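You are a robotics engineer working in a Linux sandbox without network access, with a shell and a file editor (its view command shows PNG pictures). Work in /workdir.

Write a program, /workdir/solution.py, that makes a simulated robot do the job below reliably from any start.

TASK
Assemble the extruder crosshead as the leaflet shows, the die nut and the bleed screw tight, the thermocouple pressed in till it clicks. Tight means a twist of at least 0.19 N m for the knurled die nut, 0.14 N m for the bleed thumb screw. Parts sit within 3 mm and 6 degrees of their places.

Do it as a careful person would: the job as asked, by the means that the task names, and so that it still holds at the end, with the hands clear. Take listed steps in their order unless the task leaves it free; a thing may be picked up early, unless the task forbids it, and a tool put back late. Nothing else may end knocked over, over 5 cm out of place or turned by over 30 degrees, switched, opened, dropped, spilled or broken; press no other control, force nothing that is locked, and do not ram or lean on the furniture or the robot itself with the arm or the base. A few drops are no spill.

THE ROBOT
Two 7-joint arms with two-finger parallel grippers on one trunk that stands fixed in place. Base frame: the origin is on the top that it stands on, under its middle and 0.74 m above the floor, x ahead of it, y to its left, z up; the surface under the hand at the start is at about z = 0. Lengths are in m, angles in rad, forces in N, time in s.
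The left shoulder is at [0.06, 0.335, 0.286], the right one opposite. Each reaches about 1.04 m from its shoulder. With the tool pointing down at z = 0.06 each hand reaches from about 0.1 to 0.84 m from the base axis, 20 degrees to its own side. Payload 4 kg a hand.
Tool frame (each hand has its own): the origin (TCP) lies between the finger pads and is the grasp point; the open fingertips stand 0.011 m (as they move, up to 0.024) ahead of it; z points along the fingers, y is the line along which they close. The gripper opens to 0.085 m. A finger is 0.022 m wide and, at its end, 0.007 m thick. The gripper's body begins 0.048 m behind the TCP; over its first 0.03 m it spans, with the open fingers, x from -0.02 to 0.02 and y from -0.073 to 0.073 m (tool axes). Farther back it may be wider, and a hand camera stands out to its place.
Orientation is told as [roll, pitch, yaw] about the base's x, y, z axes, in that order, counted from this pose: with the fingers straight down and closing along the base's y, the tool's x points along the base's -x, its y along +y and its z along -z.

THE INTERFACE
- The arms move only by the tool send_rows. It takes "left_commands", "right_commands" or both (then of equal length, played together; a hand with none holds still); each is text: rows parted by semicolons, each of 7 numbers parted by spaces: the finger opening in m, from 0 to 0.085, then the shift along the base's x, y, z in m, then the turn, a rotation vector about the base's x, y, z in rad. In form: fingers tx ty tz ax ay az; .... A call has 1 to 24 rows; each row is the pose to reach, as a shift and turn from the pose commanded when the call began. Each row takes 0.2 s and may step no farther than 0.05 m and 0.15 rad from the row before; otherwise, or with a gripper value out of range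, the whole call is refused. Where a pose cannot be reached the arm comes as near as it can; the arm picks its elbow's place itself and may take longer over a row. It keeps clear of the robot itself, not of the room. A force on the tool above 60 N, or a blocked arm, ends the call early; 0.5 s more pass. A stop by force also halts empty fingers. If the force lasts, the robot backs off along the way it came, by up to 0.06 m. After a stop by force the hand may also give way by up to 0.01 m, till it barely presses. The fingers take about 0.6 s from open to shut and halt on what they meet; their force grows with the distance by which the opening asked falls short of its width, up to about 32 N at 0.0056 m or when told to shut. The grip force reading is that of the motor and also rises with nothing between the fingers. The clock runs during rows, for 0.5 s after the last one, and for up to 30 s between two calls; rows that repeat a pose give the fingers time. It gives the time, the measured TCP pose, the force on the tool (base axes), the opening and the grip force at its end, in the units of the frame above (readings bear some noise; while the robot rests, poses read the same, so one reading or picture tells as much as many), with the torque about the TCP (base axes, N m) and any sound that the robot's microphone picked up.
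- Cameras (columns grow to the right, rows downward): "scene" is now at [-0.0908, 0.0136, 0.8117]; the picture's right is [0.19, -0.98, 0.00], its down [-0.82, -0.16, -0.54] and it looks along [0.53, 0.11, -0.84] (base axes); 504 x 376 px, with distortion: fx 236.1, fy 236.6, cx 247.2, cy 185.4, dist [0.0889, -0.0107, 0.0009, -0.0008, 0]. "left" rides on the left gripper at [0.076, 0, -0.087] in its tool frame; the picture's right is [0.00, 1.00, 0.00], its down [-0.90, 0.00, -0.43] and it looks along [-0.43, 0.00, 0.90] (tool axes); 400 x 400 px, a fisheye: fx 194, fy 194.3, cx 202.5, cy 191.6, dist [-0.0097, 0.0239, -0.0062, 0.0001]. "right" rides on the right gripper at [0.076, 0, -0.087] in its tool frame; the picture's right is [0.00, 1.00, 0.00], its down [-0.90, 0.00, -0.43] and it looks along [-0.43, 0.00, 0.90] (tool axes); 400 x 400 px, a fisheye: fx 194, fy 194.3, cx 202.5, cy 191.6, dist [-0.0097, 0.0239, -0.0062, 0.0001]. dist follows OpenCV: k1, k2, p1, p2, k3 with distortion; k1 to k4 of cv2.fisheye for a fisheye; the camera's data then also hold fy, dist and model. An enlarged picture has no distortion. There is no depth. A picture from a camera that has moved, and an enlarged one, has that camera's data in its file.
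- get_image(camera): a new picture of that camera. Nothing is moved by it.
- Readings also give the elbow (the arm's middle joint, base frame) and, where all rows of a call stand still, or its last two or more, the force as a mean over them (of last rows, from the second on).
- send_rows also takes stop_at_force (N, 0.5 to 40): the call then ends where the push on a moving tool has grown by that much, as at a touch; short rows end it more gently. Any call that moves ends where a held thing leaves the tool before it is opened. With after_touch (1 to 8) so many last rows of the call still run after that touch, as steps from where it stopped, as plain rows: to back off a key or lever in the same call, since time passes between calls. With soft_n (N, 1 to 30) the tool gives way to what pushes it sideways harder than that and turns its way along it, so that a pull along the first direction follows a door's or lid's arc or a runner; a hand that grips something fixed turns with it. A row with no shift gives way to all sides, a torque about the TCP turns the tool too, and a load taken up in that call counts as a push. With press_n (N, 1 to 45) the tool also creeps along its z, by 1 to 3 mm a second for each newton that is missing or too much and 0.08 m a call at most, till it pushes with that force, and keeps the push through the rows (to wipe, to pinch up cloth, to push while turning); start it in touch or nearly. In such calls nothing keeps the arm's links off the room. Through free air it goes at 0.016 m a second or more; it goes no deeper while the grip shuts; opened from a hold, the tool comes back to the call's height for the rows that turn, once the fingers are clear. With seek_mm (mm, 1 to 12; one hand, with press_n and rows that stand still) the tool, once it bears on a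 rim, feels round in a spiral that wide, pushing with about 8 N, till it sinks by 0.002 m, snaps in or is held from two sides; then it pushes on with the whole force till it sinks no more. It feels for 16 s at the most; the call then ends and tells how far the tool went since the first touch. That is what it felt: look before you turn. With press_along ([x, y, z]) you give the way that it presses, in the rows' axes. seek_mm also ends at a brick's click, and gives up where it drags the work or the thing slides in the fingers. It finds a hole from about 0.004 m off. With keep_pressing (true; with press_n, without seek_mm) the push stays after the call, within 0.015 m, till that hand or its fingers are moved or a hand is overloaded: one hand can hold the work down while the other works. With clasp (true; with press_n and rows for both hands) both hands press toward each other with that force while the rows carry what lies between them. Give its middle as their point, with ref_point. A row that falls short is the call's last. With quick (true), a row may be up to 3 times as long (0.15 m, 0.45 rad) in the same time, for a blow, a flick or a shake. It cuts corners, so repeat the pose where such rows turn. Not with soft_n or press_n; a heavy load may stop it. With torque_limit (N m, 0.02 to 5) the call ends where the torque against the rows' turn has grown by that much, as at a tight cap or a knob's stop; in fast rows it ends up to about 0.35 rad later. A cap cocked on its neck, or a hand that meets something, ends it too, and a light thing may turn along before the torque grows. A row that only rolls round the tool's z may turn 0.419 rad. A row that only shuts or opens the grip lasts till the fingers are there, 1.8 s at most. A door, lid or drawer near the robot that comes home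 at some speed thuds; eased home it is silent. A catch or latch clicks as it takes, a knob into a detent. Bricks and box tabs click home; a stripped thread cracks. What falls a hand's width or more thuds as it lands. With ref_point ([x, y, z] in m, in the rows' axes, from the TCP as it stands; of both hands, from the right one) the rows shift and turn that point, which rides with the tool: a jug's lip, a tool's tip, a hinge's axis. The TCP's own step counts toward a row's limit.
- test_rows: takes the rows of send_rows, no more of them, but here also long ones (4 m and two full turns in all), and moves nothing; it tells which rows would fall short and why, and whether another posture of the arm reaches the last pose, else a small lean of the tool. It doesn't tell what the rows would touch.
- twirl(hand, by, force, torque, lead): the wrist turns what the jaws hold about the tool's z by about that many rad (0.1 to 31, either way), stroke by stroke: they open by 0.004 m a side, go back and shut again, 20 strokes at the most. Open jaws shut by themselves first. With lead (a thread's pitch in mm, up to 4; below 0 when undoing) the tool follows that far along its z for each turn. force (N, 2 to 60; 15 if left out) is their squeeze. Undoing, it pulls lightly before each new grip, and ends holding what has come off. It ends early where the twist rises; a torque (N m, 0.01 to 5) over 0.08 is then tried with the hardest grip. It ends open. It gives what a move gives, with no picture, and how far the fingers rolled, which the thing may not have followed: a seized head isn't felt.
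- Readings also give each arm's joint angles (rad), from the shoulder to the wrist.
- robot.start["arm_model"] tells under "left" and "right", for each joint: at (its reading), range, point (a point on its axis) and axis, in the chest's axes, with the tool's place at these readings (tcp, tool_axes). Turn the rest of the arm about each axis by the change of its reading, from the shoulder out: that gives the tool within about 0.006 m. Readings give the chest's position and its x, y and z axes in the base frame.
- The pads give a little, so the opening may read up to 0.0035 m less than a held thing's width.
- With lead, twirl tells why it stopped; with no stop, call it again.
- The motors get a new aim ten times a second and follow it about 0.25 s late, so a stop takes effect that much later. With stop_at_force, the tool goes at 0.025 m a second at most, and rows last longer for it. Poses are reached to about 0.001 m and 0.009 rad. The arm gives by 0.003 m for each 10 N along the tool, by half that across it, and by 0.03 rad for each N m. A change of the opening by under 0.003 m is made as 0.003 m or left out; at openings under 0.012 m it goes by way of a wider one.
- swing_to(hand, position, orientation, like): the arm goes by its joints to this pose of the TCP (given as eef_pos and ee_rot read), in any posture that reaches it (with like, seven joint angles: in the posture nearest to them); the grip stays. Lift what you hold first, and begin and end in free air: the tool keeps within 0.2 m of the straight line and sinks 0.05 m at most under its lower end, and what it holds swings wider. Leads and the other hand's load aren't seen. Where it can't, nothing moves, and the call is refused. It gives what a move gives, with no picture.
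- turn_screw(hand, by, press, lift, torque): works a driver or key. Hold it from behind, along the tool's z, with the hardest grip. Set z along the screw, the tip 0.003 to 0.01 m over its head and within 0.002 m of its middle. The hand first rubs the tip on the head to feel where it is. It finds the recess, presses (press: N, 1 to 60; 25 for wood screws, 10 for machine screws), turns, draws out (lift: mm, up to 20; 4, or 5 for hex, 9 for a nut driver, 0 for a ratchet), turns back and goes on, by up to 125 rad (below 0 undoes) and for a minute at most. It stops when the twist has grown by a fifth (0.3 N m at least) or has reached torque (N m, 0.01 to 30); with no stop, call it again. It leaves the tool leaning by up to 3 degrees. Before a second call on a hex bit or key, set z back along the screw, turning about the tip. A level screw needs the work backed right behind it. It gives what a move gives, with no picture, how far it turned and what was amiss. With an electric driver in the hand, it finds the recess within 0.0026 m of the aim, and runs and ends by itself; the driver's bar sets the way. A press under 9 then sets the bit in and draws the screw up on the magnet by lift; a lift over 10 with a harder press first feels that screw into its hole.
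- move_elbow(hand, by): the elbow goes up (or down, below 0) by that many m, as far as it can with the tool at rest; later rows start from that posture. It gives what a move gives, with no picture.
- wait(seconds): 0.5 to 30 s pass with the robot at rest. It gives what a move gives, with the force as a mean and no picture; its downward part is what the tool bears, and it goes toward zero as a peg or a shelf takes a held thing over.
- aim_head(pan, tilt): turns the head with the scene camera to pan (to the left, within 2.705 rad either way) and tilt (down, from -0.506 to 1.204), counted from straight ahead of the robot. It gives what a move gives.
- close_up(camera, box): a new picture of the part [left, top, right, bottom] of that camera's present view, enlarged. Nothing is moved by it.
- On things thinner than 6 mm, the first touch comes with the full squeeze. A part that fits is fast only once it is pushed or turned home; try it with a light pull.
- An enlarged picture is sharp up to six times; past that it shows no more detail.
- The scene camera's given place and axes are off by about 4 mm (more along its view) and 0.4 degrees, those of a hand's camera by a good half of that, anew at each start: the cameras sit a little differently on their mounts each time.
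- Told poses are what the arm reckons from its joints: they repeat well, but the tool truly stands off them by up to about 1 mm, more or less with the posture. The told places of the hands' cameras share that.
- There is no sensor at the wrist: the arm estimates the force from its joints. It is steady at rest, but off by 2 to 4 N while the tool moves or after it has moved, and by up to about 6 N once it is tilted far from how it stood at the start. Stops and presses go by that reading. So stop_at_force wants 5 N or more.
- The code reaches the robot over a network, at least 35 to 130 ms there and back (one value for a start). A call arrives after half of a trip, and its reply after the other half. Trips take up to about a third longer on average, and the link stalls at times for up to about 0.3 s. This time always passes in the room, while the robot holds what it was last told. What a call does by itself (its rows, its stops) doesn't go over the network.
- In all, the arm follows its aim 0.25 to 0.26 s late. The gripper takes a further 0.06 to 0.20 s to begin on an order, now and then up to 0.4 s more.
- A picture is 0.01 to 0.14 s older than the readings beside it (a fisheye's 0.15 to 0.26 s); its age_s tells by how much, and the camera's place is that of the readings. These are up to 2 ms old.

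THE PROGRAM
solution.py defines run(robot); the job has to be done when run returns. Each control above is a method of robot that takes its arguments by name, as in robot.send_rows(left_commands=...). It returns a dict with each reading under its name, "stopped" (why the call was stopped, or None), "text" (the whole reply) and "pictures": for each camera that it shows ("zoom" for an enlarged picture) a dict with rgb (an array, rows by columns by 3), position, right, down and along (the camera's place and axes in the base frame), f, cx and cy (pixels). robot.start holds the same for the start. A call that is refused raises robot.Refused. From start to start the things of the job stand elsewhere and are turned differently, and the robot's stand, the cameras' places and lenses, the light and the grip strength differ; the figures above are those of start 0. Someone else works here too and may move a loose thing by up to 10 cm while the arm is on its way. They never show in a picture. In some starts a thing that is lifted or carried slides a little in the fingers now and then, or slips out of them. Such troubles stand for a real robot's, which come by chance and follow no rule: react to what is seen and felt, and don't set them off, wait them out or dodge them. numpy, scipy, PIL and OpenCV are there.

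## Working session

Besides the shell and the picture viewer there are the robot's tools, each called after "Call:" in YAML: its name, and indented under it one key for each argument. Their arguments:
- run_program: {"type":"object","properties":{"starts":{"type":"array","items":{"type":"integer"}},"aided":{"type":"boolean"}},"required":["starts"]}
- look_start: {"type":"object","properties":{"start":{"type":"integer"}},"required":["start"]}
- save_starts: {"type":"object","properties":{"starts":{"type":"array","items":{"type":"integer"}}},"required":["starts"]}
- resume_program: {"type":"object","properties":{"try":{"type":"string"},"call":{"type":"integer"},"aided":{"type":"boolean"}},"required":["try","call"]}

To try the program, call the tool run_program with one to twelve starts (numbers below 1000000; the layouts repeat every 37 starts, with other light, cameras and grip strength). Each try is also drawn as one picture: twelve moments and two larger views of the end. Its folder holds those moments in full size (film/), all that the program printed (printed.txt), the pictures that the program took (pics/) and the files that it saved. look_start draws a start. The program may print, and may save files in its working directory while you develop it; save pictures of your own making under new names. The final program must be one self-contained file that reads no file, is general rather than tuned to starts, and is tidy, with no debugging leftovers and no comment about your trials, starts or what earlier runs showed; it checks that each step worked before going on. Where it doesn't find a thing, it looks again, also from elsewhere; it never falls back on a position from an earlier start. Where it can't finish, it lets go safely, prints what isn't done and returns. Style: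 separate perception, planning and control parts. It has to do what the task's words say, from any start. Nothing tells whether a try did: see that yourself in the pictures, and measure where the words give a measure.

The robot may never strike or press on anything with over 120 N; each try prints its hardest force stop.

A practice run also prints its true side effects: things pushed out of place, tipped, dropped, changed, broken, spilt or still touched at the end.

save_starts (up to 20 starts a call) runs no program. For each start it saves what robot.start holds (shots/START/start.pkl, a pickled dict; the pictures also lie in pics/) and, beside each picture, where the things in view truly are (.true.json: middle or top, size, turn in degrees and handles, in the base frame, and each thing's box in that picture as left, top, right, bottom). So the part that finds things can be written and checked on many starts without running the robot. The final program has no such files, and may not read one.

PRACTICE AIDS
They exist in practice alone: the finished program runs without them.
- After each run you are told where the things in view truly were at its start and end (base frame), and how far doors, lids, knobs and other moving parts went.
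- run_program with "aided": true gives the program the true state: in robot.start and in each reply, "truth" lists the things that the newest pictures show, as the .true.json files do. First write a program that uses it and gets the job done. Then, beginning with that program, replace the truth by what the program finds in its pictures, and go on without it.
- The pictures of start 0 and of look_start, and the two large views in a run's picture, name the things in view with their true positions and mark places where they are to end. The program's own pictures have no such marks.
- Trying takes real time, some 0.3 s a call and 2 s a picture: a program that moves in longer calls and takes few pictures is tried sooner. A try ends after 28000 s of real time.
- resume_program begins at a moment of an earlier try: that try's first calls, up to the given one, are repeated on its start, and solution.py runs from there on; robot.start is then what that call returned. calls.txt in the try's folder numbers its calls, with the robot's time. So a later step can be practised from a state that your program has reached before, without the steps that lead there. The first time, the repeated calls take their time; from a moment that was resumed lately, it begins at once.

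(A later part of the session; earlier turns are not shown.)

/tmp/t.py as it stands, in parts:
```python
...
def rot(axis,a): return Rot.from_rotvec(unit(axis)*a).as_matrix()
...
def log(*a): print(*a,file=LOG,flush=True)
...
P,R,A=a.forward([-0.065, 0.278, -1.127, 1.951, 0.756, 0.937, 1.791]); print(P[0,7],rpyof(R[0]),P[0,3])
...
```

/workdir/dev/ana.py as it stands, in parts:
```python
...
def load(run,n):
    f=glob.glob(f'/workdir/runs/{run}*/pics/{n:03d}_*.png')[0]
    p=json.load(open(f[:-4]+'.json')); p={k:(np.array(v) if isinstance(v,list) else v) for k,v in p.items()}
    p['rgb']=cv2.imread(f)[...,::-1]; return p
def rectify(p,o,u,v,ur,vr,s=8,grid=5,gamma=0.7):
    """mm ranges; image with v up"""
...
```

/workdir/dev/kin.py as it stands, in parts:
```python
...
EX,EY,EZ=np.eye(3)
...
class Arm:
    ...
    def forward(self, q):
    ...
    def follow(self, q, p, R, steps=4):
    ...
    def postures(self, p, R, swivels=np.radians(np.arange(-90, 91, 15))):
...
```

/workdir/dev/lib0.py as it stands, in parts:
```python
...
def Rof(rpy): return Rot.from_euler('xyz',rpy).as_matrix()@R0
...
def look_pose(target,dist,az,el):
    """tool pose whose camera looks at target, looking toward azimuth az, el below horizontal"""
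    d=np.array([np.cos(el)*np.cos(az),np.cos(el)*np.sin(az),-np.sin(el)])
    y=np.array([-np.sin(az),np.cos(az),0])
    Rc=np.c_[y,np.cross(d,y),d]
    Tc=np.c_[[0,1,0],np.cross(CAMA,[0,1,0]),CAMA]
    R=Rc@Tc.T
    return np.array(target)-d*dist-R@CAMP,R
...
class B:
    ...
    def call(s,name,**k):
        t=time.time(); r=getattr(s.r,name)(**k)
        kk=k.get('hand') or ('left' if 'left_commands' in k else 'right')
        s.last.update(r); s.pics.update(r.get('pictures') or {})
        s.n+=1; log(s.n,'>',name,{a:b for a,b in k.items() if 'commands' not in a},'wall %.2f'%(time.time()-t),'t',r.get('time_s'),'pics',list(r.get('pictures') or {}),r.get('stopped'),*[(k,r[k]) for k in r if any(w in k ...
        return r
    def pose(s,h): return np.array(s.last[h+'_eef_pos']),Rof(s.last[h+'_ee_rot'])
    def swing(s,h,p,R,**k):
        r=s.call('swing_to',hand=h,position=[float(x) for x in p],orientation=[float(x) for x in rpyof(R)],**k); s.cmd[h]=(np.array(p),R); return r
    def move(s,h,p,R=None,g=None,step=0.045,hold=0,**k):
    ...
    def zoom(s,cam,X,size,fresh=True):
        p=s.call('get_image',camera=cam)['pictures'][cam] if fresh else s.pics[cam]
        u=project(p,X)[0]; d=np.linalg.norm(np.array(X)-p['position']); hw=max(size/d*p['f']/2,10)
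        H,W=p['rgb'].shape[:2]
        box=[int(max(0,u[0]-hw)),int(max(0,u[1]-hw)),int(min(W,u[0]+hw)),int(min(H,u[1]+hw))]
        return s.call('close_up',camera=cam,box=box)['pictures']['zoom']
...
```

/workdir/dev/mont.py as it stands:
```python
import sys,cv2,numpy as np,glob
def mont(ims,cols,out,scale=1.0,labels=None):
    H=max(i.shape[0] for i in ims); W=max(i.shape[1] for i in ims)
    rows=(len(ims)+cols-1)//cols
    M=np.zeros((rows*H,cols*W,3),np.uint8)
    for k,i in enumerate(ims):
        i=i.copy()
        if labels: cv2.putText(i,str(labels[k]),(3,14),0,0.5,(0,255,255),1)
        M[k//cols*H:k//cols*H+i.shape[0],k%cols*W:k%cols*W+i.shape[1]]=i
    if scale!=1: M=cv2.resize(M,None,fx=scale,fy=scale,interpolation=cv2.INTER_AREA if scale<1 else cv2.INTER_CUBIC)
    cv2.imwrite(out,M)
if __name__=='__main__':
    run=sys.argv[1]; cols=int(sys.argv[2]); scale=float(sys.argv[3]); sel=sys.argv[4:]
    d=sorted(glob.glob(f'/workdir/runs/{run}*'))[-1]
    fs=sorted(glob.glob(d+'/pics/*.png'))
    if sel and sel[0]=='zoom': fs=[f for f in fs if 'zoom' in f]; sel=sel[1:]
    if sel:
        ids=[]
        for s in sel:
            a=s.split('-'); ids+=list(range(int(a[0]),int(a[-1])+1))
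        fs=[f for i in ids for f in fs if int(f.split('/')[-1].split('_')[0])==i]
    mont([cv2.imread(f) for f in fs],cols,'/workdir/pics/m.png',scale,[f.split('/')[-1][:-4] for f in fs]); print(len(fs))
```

View /workdir/pics/m.png

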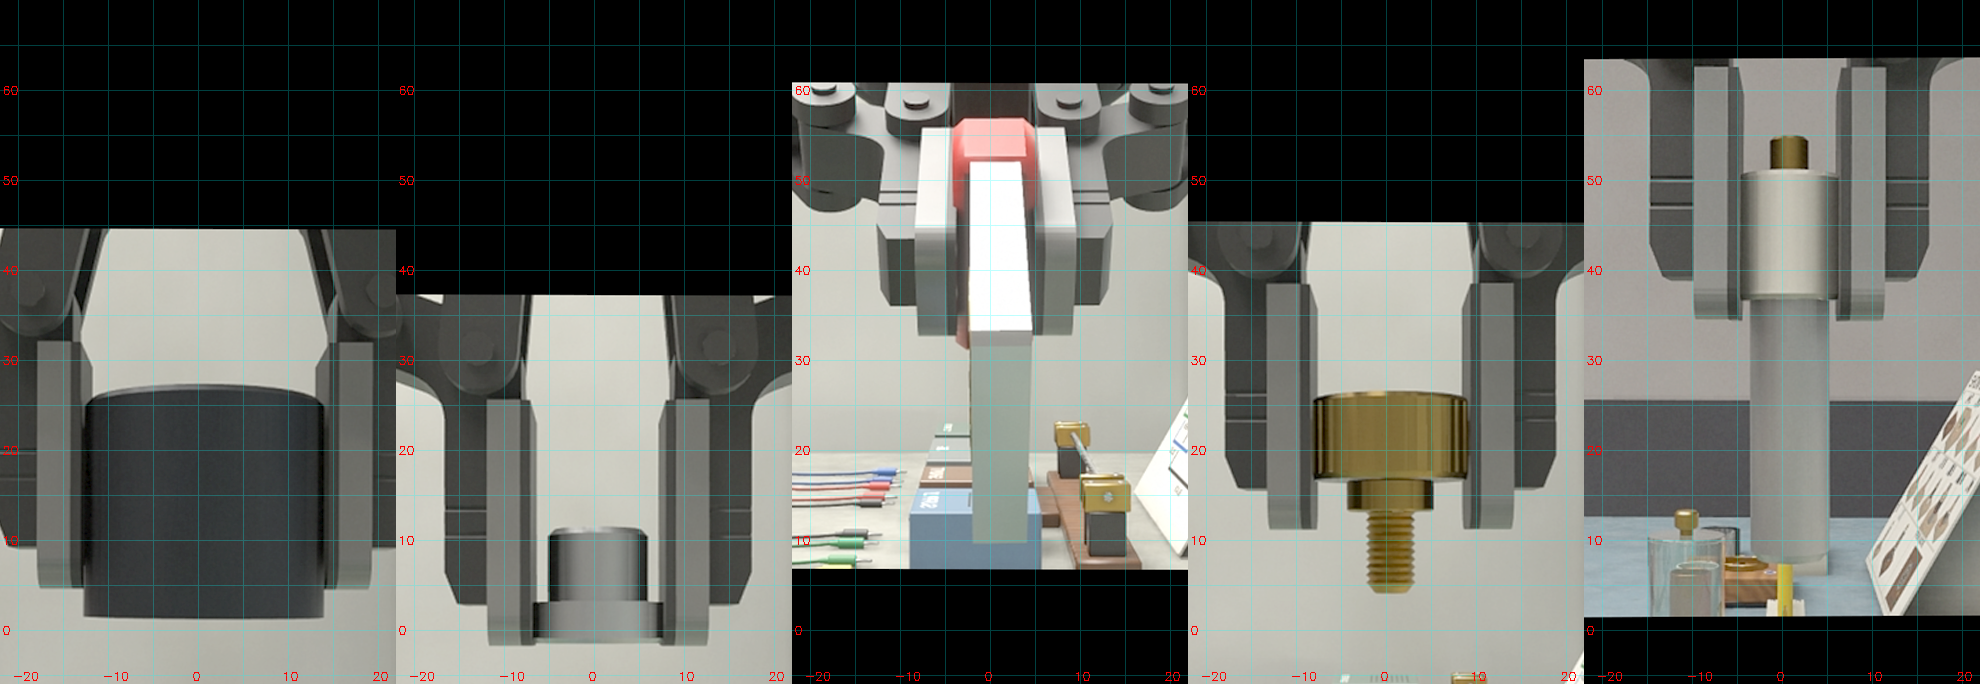

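View /workdir/pics/m2.png

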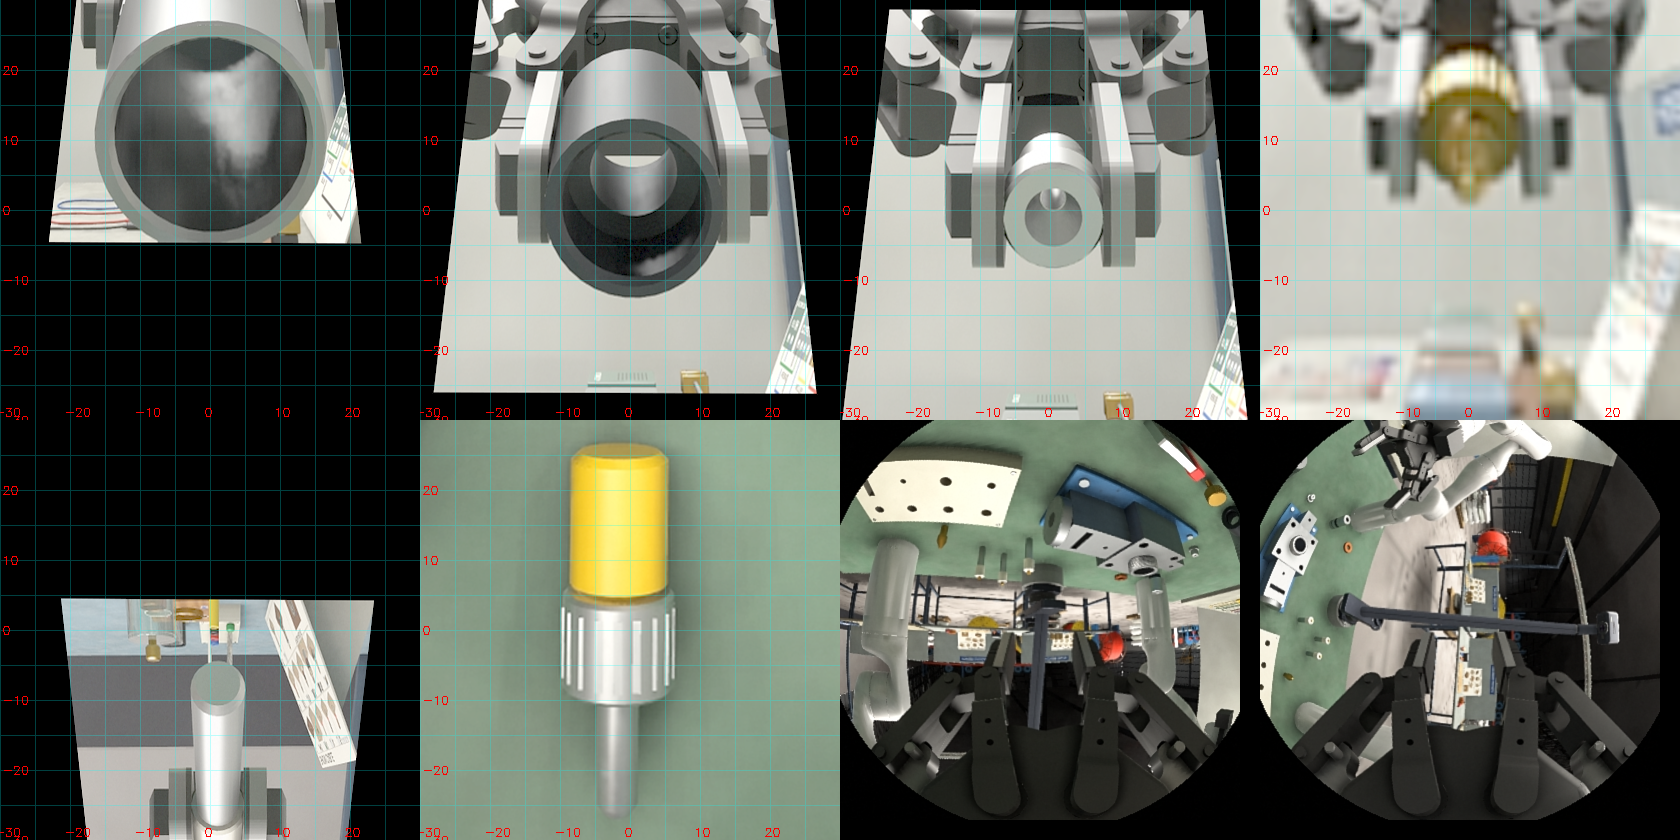

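```bash
cd /workdir && cat > /tmp/a.py <<'EOF'
exec(open('/workdir/dev/ana.py').read())
ims=[]
for n,gz,y in [(42,0.027,-.03),(70,0.022,-.03),(114,0.062,-.03),(138,0.034,-.03),(189,0.062,.03)]:
    ims.append(rectify(load('007',n),[0.32,y,0.34-gz],[1,0,0],[0,0,1],(-22,22),(-6,70),8,5,0.6))
mont(ims,5,'/workdir/pics/m.png')
ims=[]
for n,gz,y in [(22,0.055,-.03),(45,0.027,-.03),(73,0.022,-.03)]:
    sg=-np.sign(y); h={22:.032,45:.017,73:.009,141:.016,192:.033}[n]
    R=rot(EX,sg*np.radians(55)); o=np.array([0.32,y,0.34-gz+h])-R@[0,0,h]
    ims.append(rectify(load('007',n),o,R@EX,R@EY,(-30,30),(-30,30),7,5,0.5))
ims.append(rectify(load('007',6),[0.377,-0.232,0.063],EX,EY,(-30,30),(-30,30),7,5,0.6))
ims.append(rectify(load('007',32),[0.289,-0.281,0.034],EX,EY,(-30,30),(-30,30),7,5,0.4))
ims.append(rectify(load('007',60),[0.265,-0.229,0.018],EX,EY,(-30,30),(-30,30),7,5,0.8))
ims.append(rectify(load('007',82),[0.149,-0.228,0.068],EX,EY,(-30,30),(-30,30),7,5,0.8))
ims.append(rectify(load('007',241),[0,0,0],EX,EZ,(-200,220),(-20,400),1,20,0.8))
mont(ims,4,'/workdir/pics/m2.png')
print(load('007',241)['position'],load('007',238)['position'])
EOF
python3 /tmp/a.py
```

```text
[0.4156 0.1509 0.4783] [0.4165 0.1509 0.1787]
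```

View /workdir/pics/m.png

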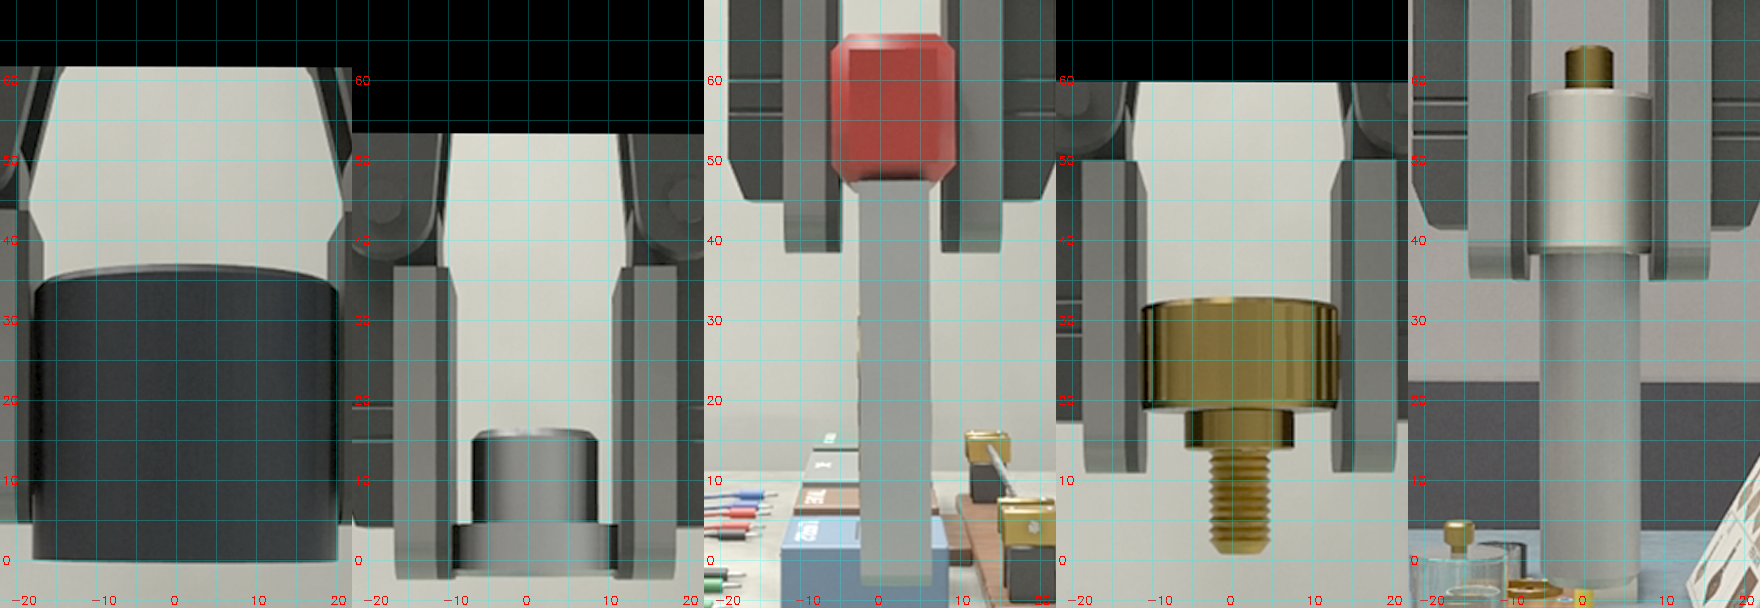

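View /workdir/pics/m2.png

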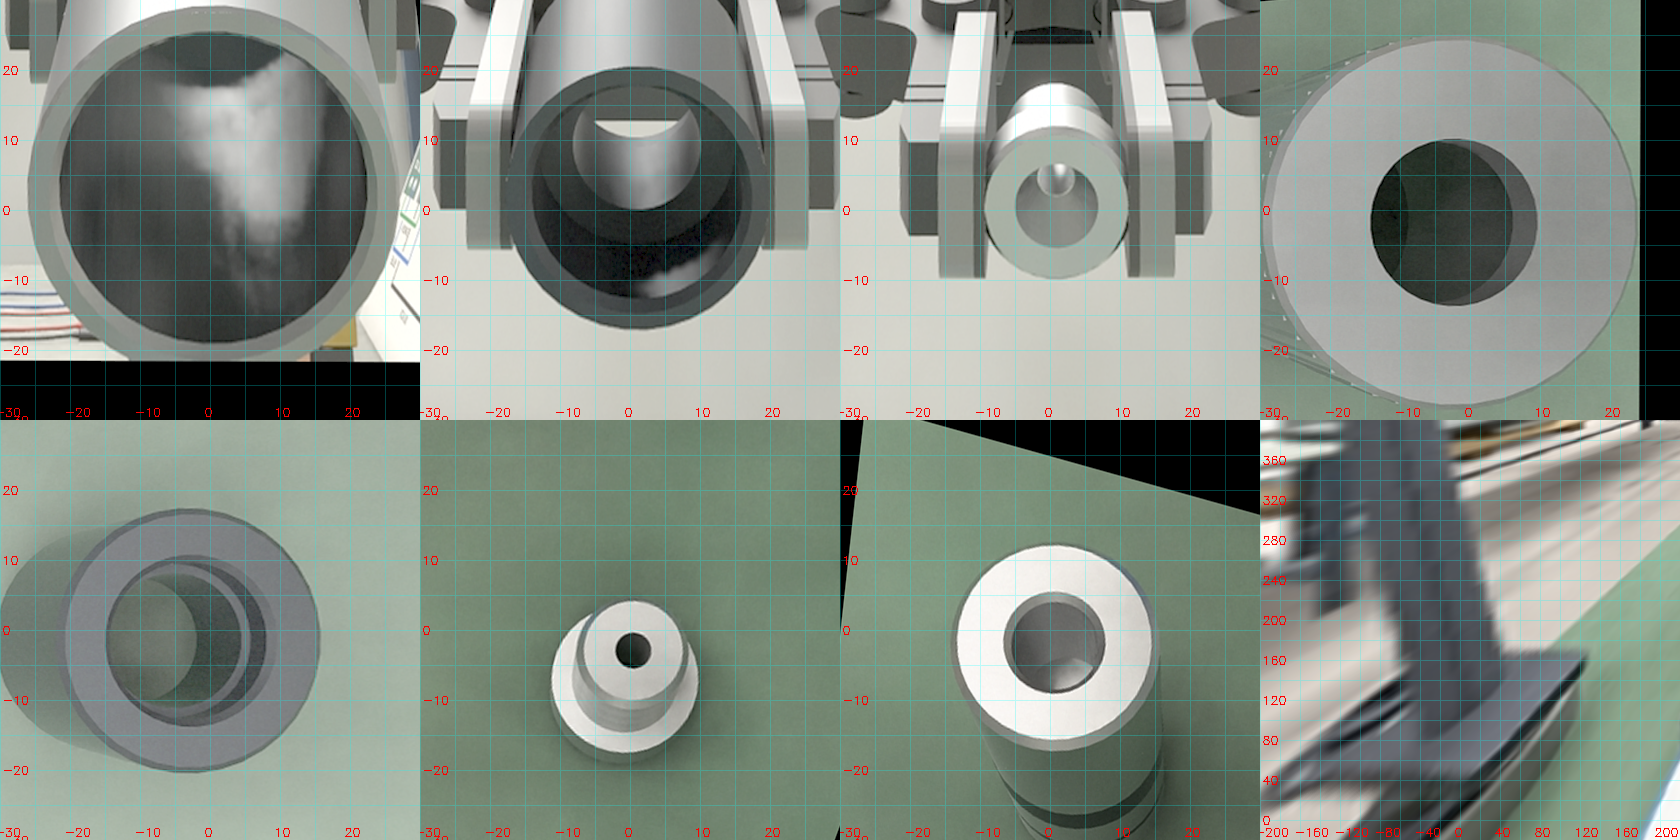

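```bash
cd /workdir
cat >> dev/ana.py <<'EOF'
def shot(s):
    S=pickle.load(open(f'/workdir/shots/{s}/start.pkl','rb')); T={}
    for c in ['scene','left','right']:
        for t in json.load(open(f'/workdir/shots/{s}/pics/000_{c}.true.json'))['things']: T[(t['name'],tuple(t['centre']))]=t
    return S,list(T.values())
EOF
cat > /tmp/a.py <<'EOF'
exec(open('/workdir/dev/ana.py').read())
ims=[]
for s in [0,1,2,3,4,5,7,8,12,13,15,19,21,24,32,36]:
    S,T=shot(s); L=[t for t in T if t['name']=='leaflet'][0]; a=np.radians(L['yaw'])
    u=np.array([np.cos(a),np.sin(a),0]); v=np.cross(EZ,u)
    ims.append(rectify(S['pictures']['scene'],[*L['centre'][:2],0],u,v,(-800,800),(-750,400),0.28,100,0.7))
mont(ims,4,'/workdir/pics/m.png',1,[0,1,2,3,4,5,7,8,12,13,15,19,21,24,32,36])
EOF
python3 /tmp/a.py
```

```text
(no output)
```

View /workdir/pics/m.png

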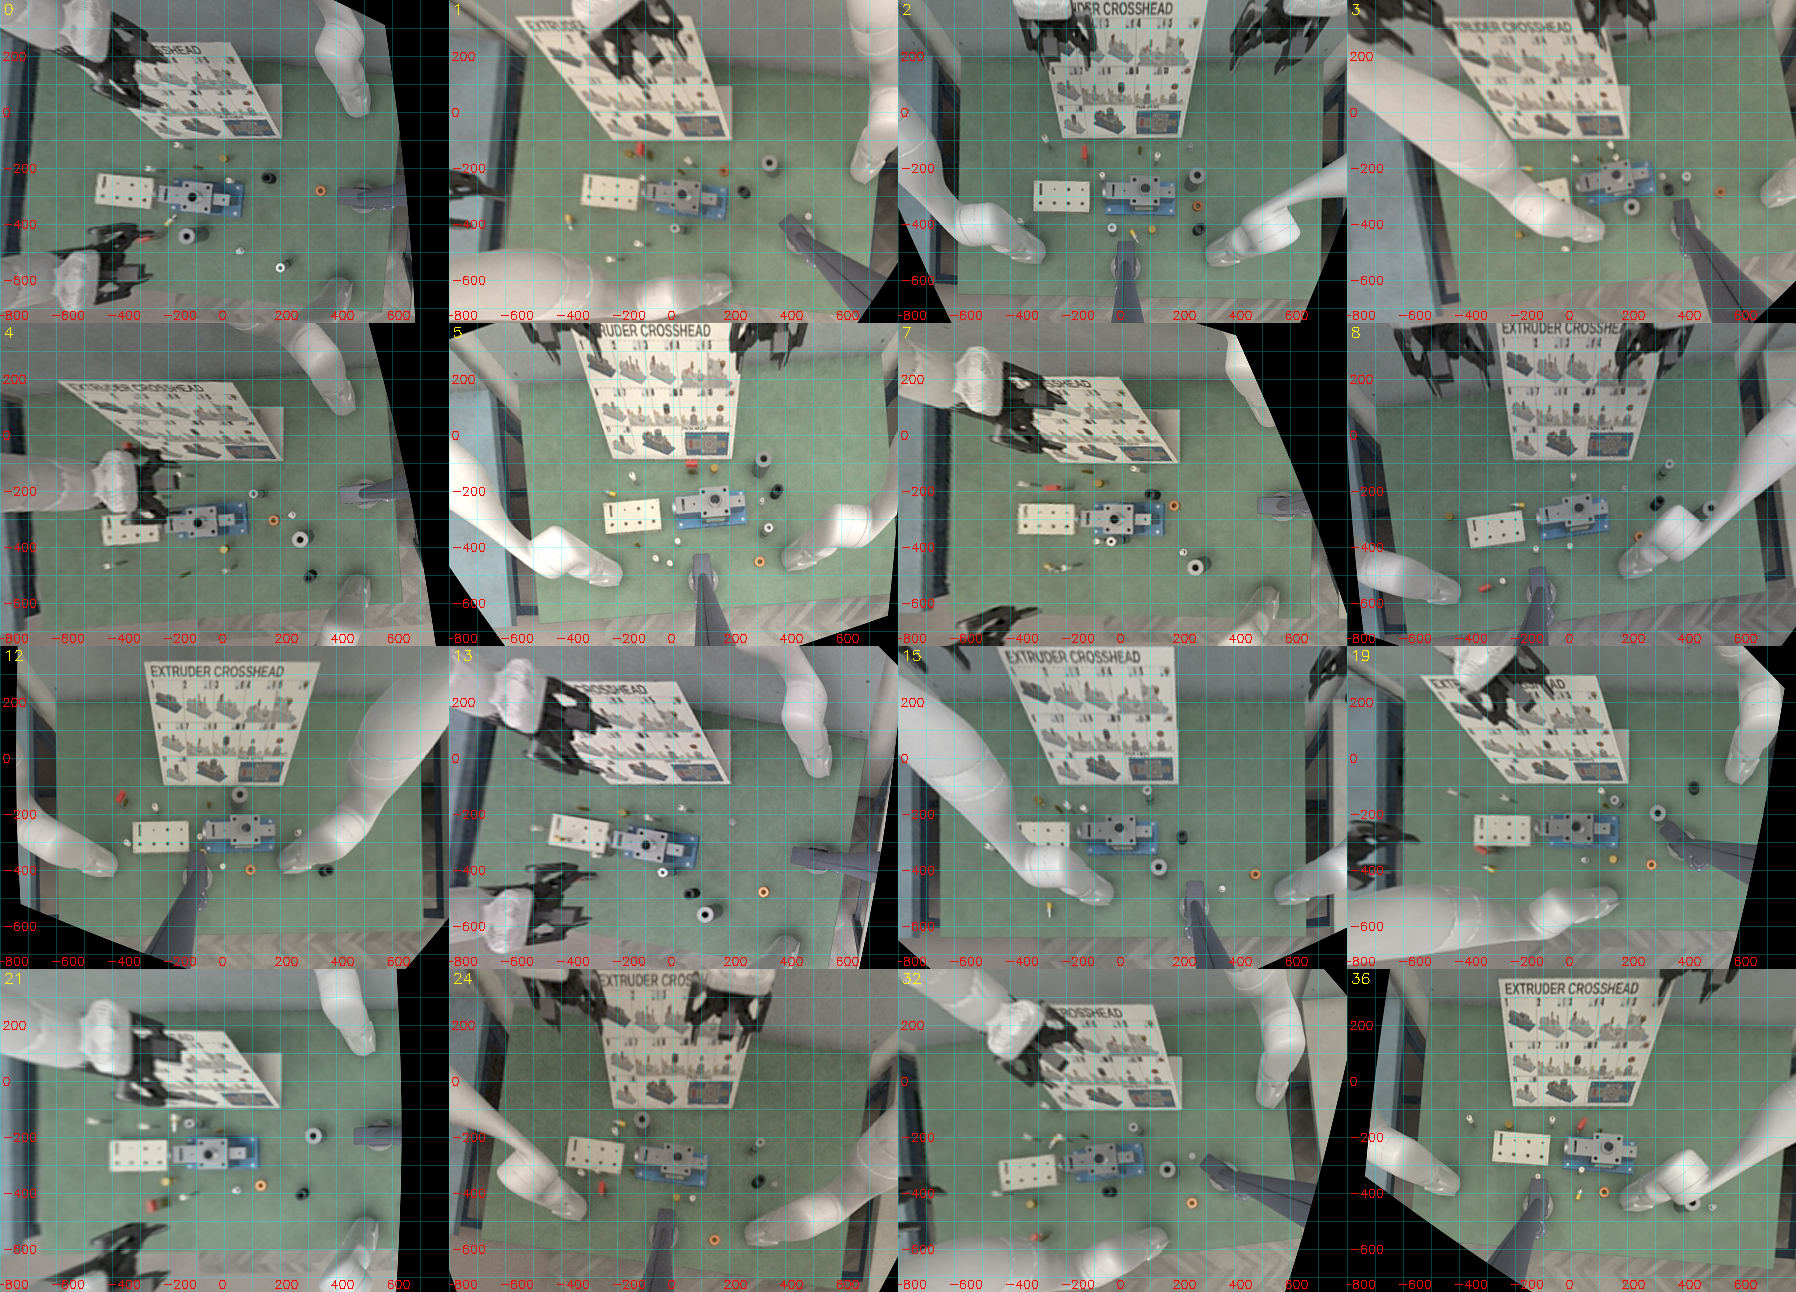

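```bash
cd /workdir && python3 - <<'EOF'
import re
t=0
for l in open('runs/007_start5/log.txt'):
    m=re.match(r'(\d+) > (\w+) (.*) wall ([\d.]+) t ([\d.]+|None)',l)
    if m and m[5]!='None':
        n=int(m[1])
        if n<45 or 150<n<175:
            w=re.search(r"_width', ([\d.]+)",l)[1]; p=re.search(r"eef_pos', (\[.*?\])",l)[1]
            print(n,m[2],'dt %.1f'%(float(m[5])-t),'wall',m[4],w,p)
        t=float(m[5])
EOF
grep -o "_width', [0-9.]*) ('[a-z]*_grip_force', [1-9][0-9]\.[0-9]" runs/007_start5/log.txt | uniq | tr '\n' ' ' | sed "s/_width', //g; s/_grip_force',//g"
```

```text
1 swing_to dt 2.9 wall 3.40 0.0851 [0.2998, 0.3004, 0.3]
2 swing_to dt 1.9 wall 2.16 0.0851 [0.3769, -0.2322, 0.1996]
3 send_rows dt 1.0 wall 1.33 0.0801 [0.3764, -0.2321, 0.12]
6 send_rows dt 1.3 wall 1.50 0.0801 [0.3769, -0.2315, 0.0548]
7 send_rows dt 1.4 wall 1.92 0.0539 [0.3767, -0.2316, 0.0552]
8 send_rows dt 1.4 wall 2.63 0.0539 [0.3761, -0.2328, 0.1991]
9 swing_to dt 5.6 wall 9.85 0.0539 [0.3206, -0.03, 0.3399]
12 swing_to dt 8.6 wall 14.04 0.0851 [0.3198, 0.0586, 0.3479]
15 send_rows dt 2.8 wall 4.55 0.0539 [0.3202, -0.0484, 0.33]
18 swing_to dt 4.5 wall 7.72 0.0539 [0.3771, -0.2318, 0.1999]
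19 send_rows dt 1.5 wall 3.49 0.0539 [0.3763, -0.2321, 0.0554]
20 send_rows dt 1.4 wall 1.75 0.0803 [0.3772, -0.232, 0.0554]
21 send_rows dt 1.4 wall 1.65 0.0807 [0.3767, -0.2319, 0.2002]
22 swing_to dt 1.6 wall 1.77 0.0803 [0.2885, -0.2812, 0.2001]
23 send_rows dt 1.0 wall 1.80 0.0605 [0.2888, -0.2813, 0.12]
26 send_rows dt 4.5 wall 4.72 0.0605 [0.2891, -0.2806, 0.0271]
27 send_rows dt 1.2 wall 2.58 0.0381 [0.289, -0.2808, 0.0273]
28 send_rows dt 2.4 wall 4.34 0.0381 [0.2898, -0.2807, 0.1994]
29 swing_to dt 4.6 wall 7.99 0.0381 [0.3205, -0.0298, 0.3401]
34 send_rows dt 2.5 wall 4.15 0.0381 [0.3204, -0.0383, 0.3354]
37 send_rows dt 3.2 wall 3.97 0.0381 [0.3048, -0.1652, 0.1759]
38 send_rows dt 1.3 wall 2.10 0.0605 [0.3047, -0.1652, 0.176]
39 send_rows dt 1.5 wall 1.53 0.0605 [0.3044, -0.1655, 0.349]
40 swing_to dt 5.5 wall 6.05 0.0605 [0.2649, -0.2294, 0.2003]
41 send_rows dt 0.9 wall 1.73 0.0405 [0.2652, -0.2292, 0.1201]
44 send_rows dt 2.1 wall 2.09 0.0407 [0.2662, -0.229, 0.0222]
153 swing_to dt 5.1 wall 5.76 0.0167 [0.365, 0.2036, 0.2005]
154 send_rows dt 1.6 wall 2.59 0.0167 [0.3645, 0.2042, 0.0627]
155 send_rows dt 1.4 wall 1.65 0.04 [0.3644, 0.204, 0.062]
156 send_rows dt 1.4 wall 1.72 0.04 [0.3645, 0.2043, 0.2001]
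157 swing_to dt 3.3 wall 3.90 0.04 [0.3417, 0.3047, 0.1998]
158 send_rows dt 1.0 wall 0.87 0.04 [0.3422, 0.3033, 0.1204]
161 send_rows dt 1.5 wall 1.62 0.0405 [0.3419, 0.3048, 0.0224]
162 send_rows dt 1.4 wall 1.88 0.0156 [0.3409, 0.3043, 0.0244]
163 send_rows dt 1.4 wall 2.48 0.0156 [0.3422, 0.3042, 0.1999]
164 swing_to dt 3.9 wall 5.79 0.0156 [0.3199, 0.0296, 0.3396]
169 send_rows dt 2.7 wall 3.58 0.0156 [0.32, 0.0409, 0.3351]
172 swing_to dt 3.1 wall 4.17 0.0156 [0.3422, 0.3047, 0.1998]
173 send_rows dt 1.8 wall 2.69 0.0156 [0.3428, 0.3041, 0.0245]
174 send_rows dt 1.8 wall 2.19 0.04 [0.3426, 0.3039, 0.0245]
0.0539) ('right 31.7 0.0539) ('right 31.9 0.0539) ('right 31.5 0.0539) ('right 32.1 0.0539) ('right 31.1 0.0539) ('right 31.9 0.0381) ('right 32.1 0.0381) ('right 31.7 0.0381) ('right 32.0 0.0381) ('right 31.9 0.0216) ('right 32.4 0.0216) ('right 31.2 0.0216) ('right 31.8 0.0216) ('right 32.3 0.0216) ('right 32.0 0.0216) ('right 31.4 0.0) ('right 25.3 0.0) ('right 25.1 0.0) ('right 25.4 0.0) ('right 24.7 0.0141) ('right 31.6 0.0141) ('right 30.8 0.0141) ('right 31.7 0.0136) ('right 32.1 0.0255) ('right 32.0 0.0255) ('right 31.9 0.0255) ('right 31.7 0.0255) ('right 31.5 0.0255) ('right 31.0 0.0255) ('right 32.0 0.0) ('right 21.6 0.0) ('right 22.3 0.0) ('right 22.6 0.0167) ('left 31.6 0.0167) ('left 31.7 0.0167) ('left 32.0 0.0167) ('left 31.9 0.0156) ('left 31.7 0.0156) ('left 31.8 0.0156) ('left 31.9 0.0156) ('left 32.1 0.0156) ('left 31.9 0.0) ('left 24.5 0.0) ('left 24.9 0.0) ('left 24.1 0.0) ('left 24.5 
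```

```bash
cd /workdir && cat > /tmp/a.py <<'EOF'
exec(open('/workdir/dev/ana.py').read())
ims=[rectify(load('003',11),[0.2,-0.04,0.06],-EY,EX,(-150,150),(-60,130),2.5,10,0.9),rectify(load('003',12),[0.25,0.22,0.025],-EY,EX,(-150,150),(-95,95),2.5,10,1.2)]
mont(ims,2,'/workdir/pics/m.png')
EOF
python3 /tmp/a.py
```

```text
(no output)
```

View /workdir/pics/m.png

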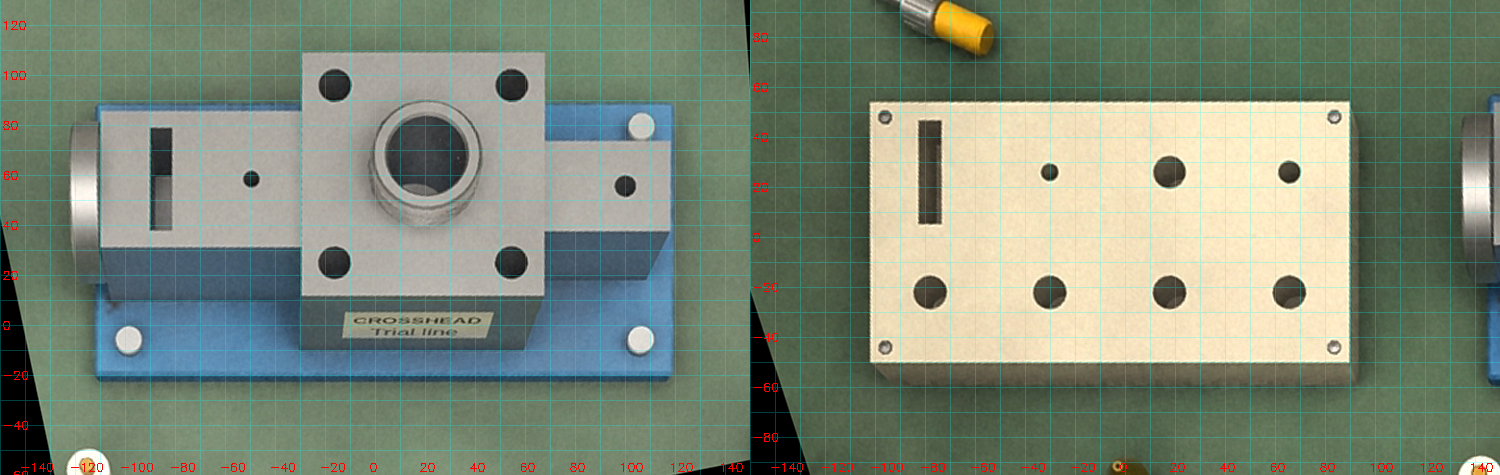

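```bash
cd /workdir && cat > dev/e3.py <<'EOF'
def down(yaw): return Rof([0,0,yaw])
def run(robot):
    b=B(robot); T=robot.start; log('start wall',time.time())
    arms={h:Arm(T['arm_model'][h],np.array(T['chest position'])) for h in ('left','right')}
    def go(h,poses):
        best=[]; q0=np.array(b.last[h+'_joint angles'])
        for p,R in poses:
            for q in arms[h].postures(np.array(p,float),R,np.radians(np.arange(-60,61,15))):
                path=q0+np.linspace(0,1,20)[:,None]*(q-q0); P=arms[h].forward(path)[0]
                if P[:,2:7,2].min()<0.12 or P[:,7,2].min()<min(p[2],P[0,7,2])-0.03 or (P[:,:,0]+0.0*P[:,:,2]).max()>0.55: continue
                best.append((np.abs(q-q0).max()+0.2*np.abs(q-q0).sum()-2*P[-1,3,2],len(best),q,p,R))
        for c,_,q,p,R in sorted(best)[:40:5]:
            try:
                q=arms[h].follow(q,np.array(p),R)[0][0]
                t0=b.last['time_s']; r=b.swing(h,p,R,like=[float(x) for x in q]); log('like',q0.round(2),q.round(2),np.round(r[h+'_joint angles']-q,2),r['time_s']-t0); return True
            except robot.Refused as e: log('refused',e,q0.round(2),q.round(2))
        log('NO WAY',len(best)); return False
    def view(h,X,dist,az,el,rolls=[0]):
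        p,R=look_pose(X,dist,np.radians(az),np.radians(el)); d=R@CAMA
        return go(h,[(X+rot(d,a)@(p-X),rot(d,a)@R) for a in rolls])
    C=np.array([0.26,-0.059,0.06])
    def shots(h):
        b.zoom(h,C,0.13); b.zoom(h,C+[0,0.09,-0.01],0.11,False); b.zoom(h,C+[0,-0.07,-0.02],0.09,False)
    go('right',[([0.3,-0.33,0.5],down(0))])
    for az,el in [(0,64.4),(-90,64.4),(-180,64.4),(90,64.4),(-50,35),(-130,35)]:
        if view('left',C,0.24,az,el): shots('left')
    K=np.array([0.252,0.23,0.025])
    for az,el,d in [(0,64.4,0.3),(120,64.4,0.3),(90,40,0.3)]:
        if view('left',K,d,az,el): b.zoom('left',K,0.23)
    p,R=b.cmd['left']
    for d in [[0.0003,0,0],[0.0003,0,0],[0.0003,0,0],[-0.0003,0,0],[-0.0003,0,0],[0,0.0005,0],[0,0,-0.0005],[0,0,0],[0,0,0]]:
        p=p+d; b.move('left',p); log('small',p.round(4),np.round(b.pose('left')[0]-p,4))
    b.call('wait',seconds=1.0)
    for X,az,el,d in [([0.146,0.217,0.02],-170,30,0.25),([0.386,0.005,0.03],-80,45,0.2),([0.149,-0.228,0.034],-125,35,0.3),([0.053,-0.205,0.005],-130,50,0.3)]:
        if view('left',np.array(X),d,az,el,[0,np.pi/2,-np.pi/2]): b.zoom('left',X,0.09)
    b.zoom('left',[0,0,0.06],0.3)
    log('end wall',time.time())
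EOF
cat dev/lib0.py dev/kin.py dev/e3.py > solution.py
```

```text
(no output)
```

Call:
run_program:
  starts: [5,42,79]
  aided: true

```text
start 5: the program ran to its end; ended at 73 s after 59 calls; force stops 0; side effects: none; picture: runs/008_start5/film.png
truly, at the start (base frame, m): cartridge heater middle [0.135, 0.073, 0.033], turned -20.0 degrees; cartridge heater middle [0.365, 0.204, 0.033], turned 65.0 degrees; cartridge heater middle [0.085, 0.15, 0.033], turned -135.0 degrees; cartridge heater middle [0.065, 0.105, 0.033], turned 33.0 degrees; screen slide middle [0.386, 0.005, 0.032], turned -6.0 degrees; flow cartridge middle [0.149, -0.228, 0.034], turned -97.0 degrees; guide tip middle [0.146, 0.217, 0.02], turned -40.0 degrees; die cup middle [0.289, -0.281, 0.017], turned -91.0 degrees; extrusion die middle [0.265, -0.229, 0.009], turned 153.0 degrees; thrust ring middle [0.053, -0.205, 0.005], turned -162.0 degrees; knurled die nut middle [0.377, -0.232, 0.032], turned -89.0 degrees; yellow thermocouple middle [0.342, 0.304, 0.008], turned -114.0 degrees; bleed thumb screw middle [0.383, -0.072, 0.016], turned 92.0 degrees; leaflet middle [0.539, 0.063, 0.133], turned -95.0 degrees
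truly, at the end (base frame, m): cartridge heater middle [0.135, 0.073, 0.033], turned -20.0 degrees; cartridge heater middle [0.365, 0.204, 0.033], turned 65.0 degrees; cartridge heater middle [0.085, 0.15, 0.033], turned -135.0 degrees; cartridge heater middle [0.065, 0.105, 0.033], turned 33.0 degrees; screen slide middle [0.386, 0.005, 0.032], turned -6.0 degrees; flow cartridge middle [0.149, -0.228, 0.034], turned -97.0 degrees; guide tip middle [0.146, 0.217, 0.02], turned -40.0 degrees; die cup middle [0.289, -0.281, 0.017], turned -91.0 degrees; extrusion die middle [0.265, -0.229, 0.009], turned 153.0 degrees; thrust ring middle [0.053, -0.205, 0.005], turned -162.0 degrees; knurled die nut middle [0.377, -0.232, 0.032], turned -89.0 degrees; yellow thermocouple middle [0.342, 0.304, 0.008], turned -114.0 degrees; bleed thumb screw middle [0.383, -0.072, 0.016], turned 92.0 degrees

start 42: the program ran to its end; ended at 71 s after 59 calls; force stops 0; side effects: none; picture: runs/008_start42/film.png
truly, at the start (base frame, m): cartridge heater middle [0.135, 0.073, 0.033], turned -20.0 degrees; cartridge heater middle [0.365, 0.204, 0.033], turned 65.0 degrees; cartridge heater middle [0.085, 0.15, 0.033], turned -135.0 degrees; cartridge heater middle [0.065, 0.105, 0.033], turned 33.0 degrees; screen slide middle [0.386, 0.004, 0.032], turned -6.0 degrees; flow cartridge middle [0.149, -0.228, 0.034], turned -97.0 degrees; guide tip middle [0.146, 0.217, 0.02], turned -40.0 degrees; die cup middle [0.288, -0.281, 0.017], turned -91.0 degrees; extrusion die middle [0.265, -0.229, 0.009], turned 153.0 degrees; thrust ring middle [0.053, -0.205, 0.005], turned -163.0 degrees; knurled die nut middle [0.377, -0.232, 0.032], turned -89.0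 degrees; yellow thermocouple middle [0.342, 0.304, 0.008], turned -114.0 degrees; bleed thumb screw middle [0.383, -0.072, 0.016], turned 92.0 degrees; leaflet middle [0.539, 0.062, 0.133], turned -95.0 degrees
truly, at the end (base frame, m): cartridge heater middle [0.135, 0.073, 0.033], turned -20.0 degrees; cartridge heater middle [0.365, 0.204, 0.033], turned 65.0 degrees; cartridge heater middle [0.085, 0.15, 0.033], turned -135.0 degrees; cartridge heater middle [0.065, 0.105, 0.033], turned 33.0 degrees; screen slide middle [0.386, 0.004, 0.032], turned -6.0 degrees; flow cartridge middle [0.149, -0.228, 0.034], turned -97.0 degrees; die cup middle [0.288, -0.281, 0.017], turned -91.0 degrees; extrusion die middle [0.265, -0.229, 0.009], turned 153.0 degrees; thrust ring middle [0.053, -0.205, 0.005], turned -163.0 degrees; knurled die nut middle [0.377, -0.232, 0.032], turned -89.0 degrees; yellow thermocouple middle [0.342, 0.304, 0.008], turned -114.0 degrees; bleed thumb screw middle [0.383, -0.072, 0.016], turned 92.0 degrees

start 79: the program ran to its end; ended at 74 s after 59 calls; force stops 0; side effects: none; picture: runs/008_start79/film.png
truly, at the start (base frame, m): cartridge heater middle [0.135, 0.073, 0.033], turned -20.0 degrees; cartridge heater middle [0.365, 0.204, 0.033], turned 65.0 degrees; cartridge heater middle [0.085, 0.15, 0.033], turned -135.0 degrees; cartridge heater middle [0.065, 0.105, 0.033], turned 33.0 degrees; screen slide middle [0.386, 0.005, 0.032], turned -6.0 degrees; flow cartridge middle [0.149, -0.228, 0.034], turned -97.0 degrees; guide tip middle [0.146, 0.217, 0.02], turned -40.0 degrees; die cup middle [0.289, -0.281, 0.017], turned -91.0 degrees; extrusion die middle [0.265, -0.229, 0.009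], turned 153.0 degrees; thrust ring middle [0.053, -0.205, 0.005], turned -162.0 degrees; knurled die nut middle [0.377, -0.232, 0.032], turned -89.0 degrees; yellow thermocouple middle [0.342, 0.304, 0.008], turned -114.0 degrees; bleed thumb screw middle [0.383, -0.072, 0.016], turned 92.0 degrees; leaflet middle [0.539, 0.063, 0.133], turned -95.0 degrees
truly, at the end (base frame, m): cartridge heater middle [0.135, 0.073, 0.033], turned -20.0 degrees; cartridge heater middle [0.365, 0.204, 0.033], turned 65.0 degrees; cartridge heater middle [0.085, 0.15, 0.033], turned -135.0 degrees; cartridge heater middle [0.065, 0.105, 0.033], turned 33.0 degrees; screen slide middle [0.386, 0.005, 0.032], turned -6.0 degrees; flow cartridge middle [0.149, -0.228, 0.034], turned -97.0 degrees; die cup middle [0.289, -0.281, 0.017], turned -91.0 degrees; extrusion die middle [0.265, -0.229, 0.009], turned 153.0 degrees; thrust ring middle [0.053, -0.205, 0.005], turned -162.0 degrees; knurled die nut middle [0.377, -0.232, 0.032], turned -89.0 degrees; yellow thermocouple middle [0.342, 0.304, 0.008], turned -114.0 degrees; bleed thumb screw middle [0.383, -0.072, 0.016], turned 92.0 degrees
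```

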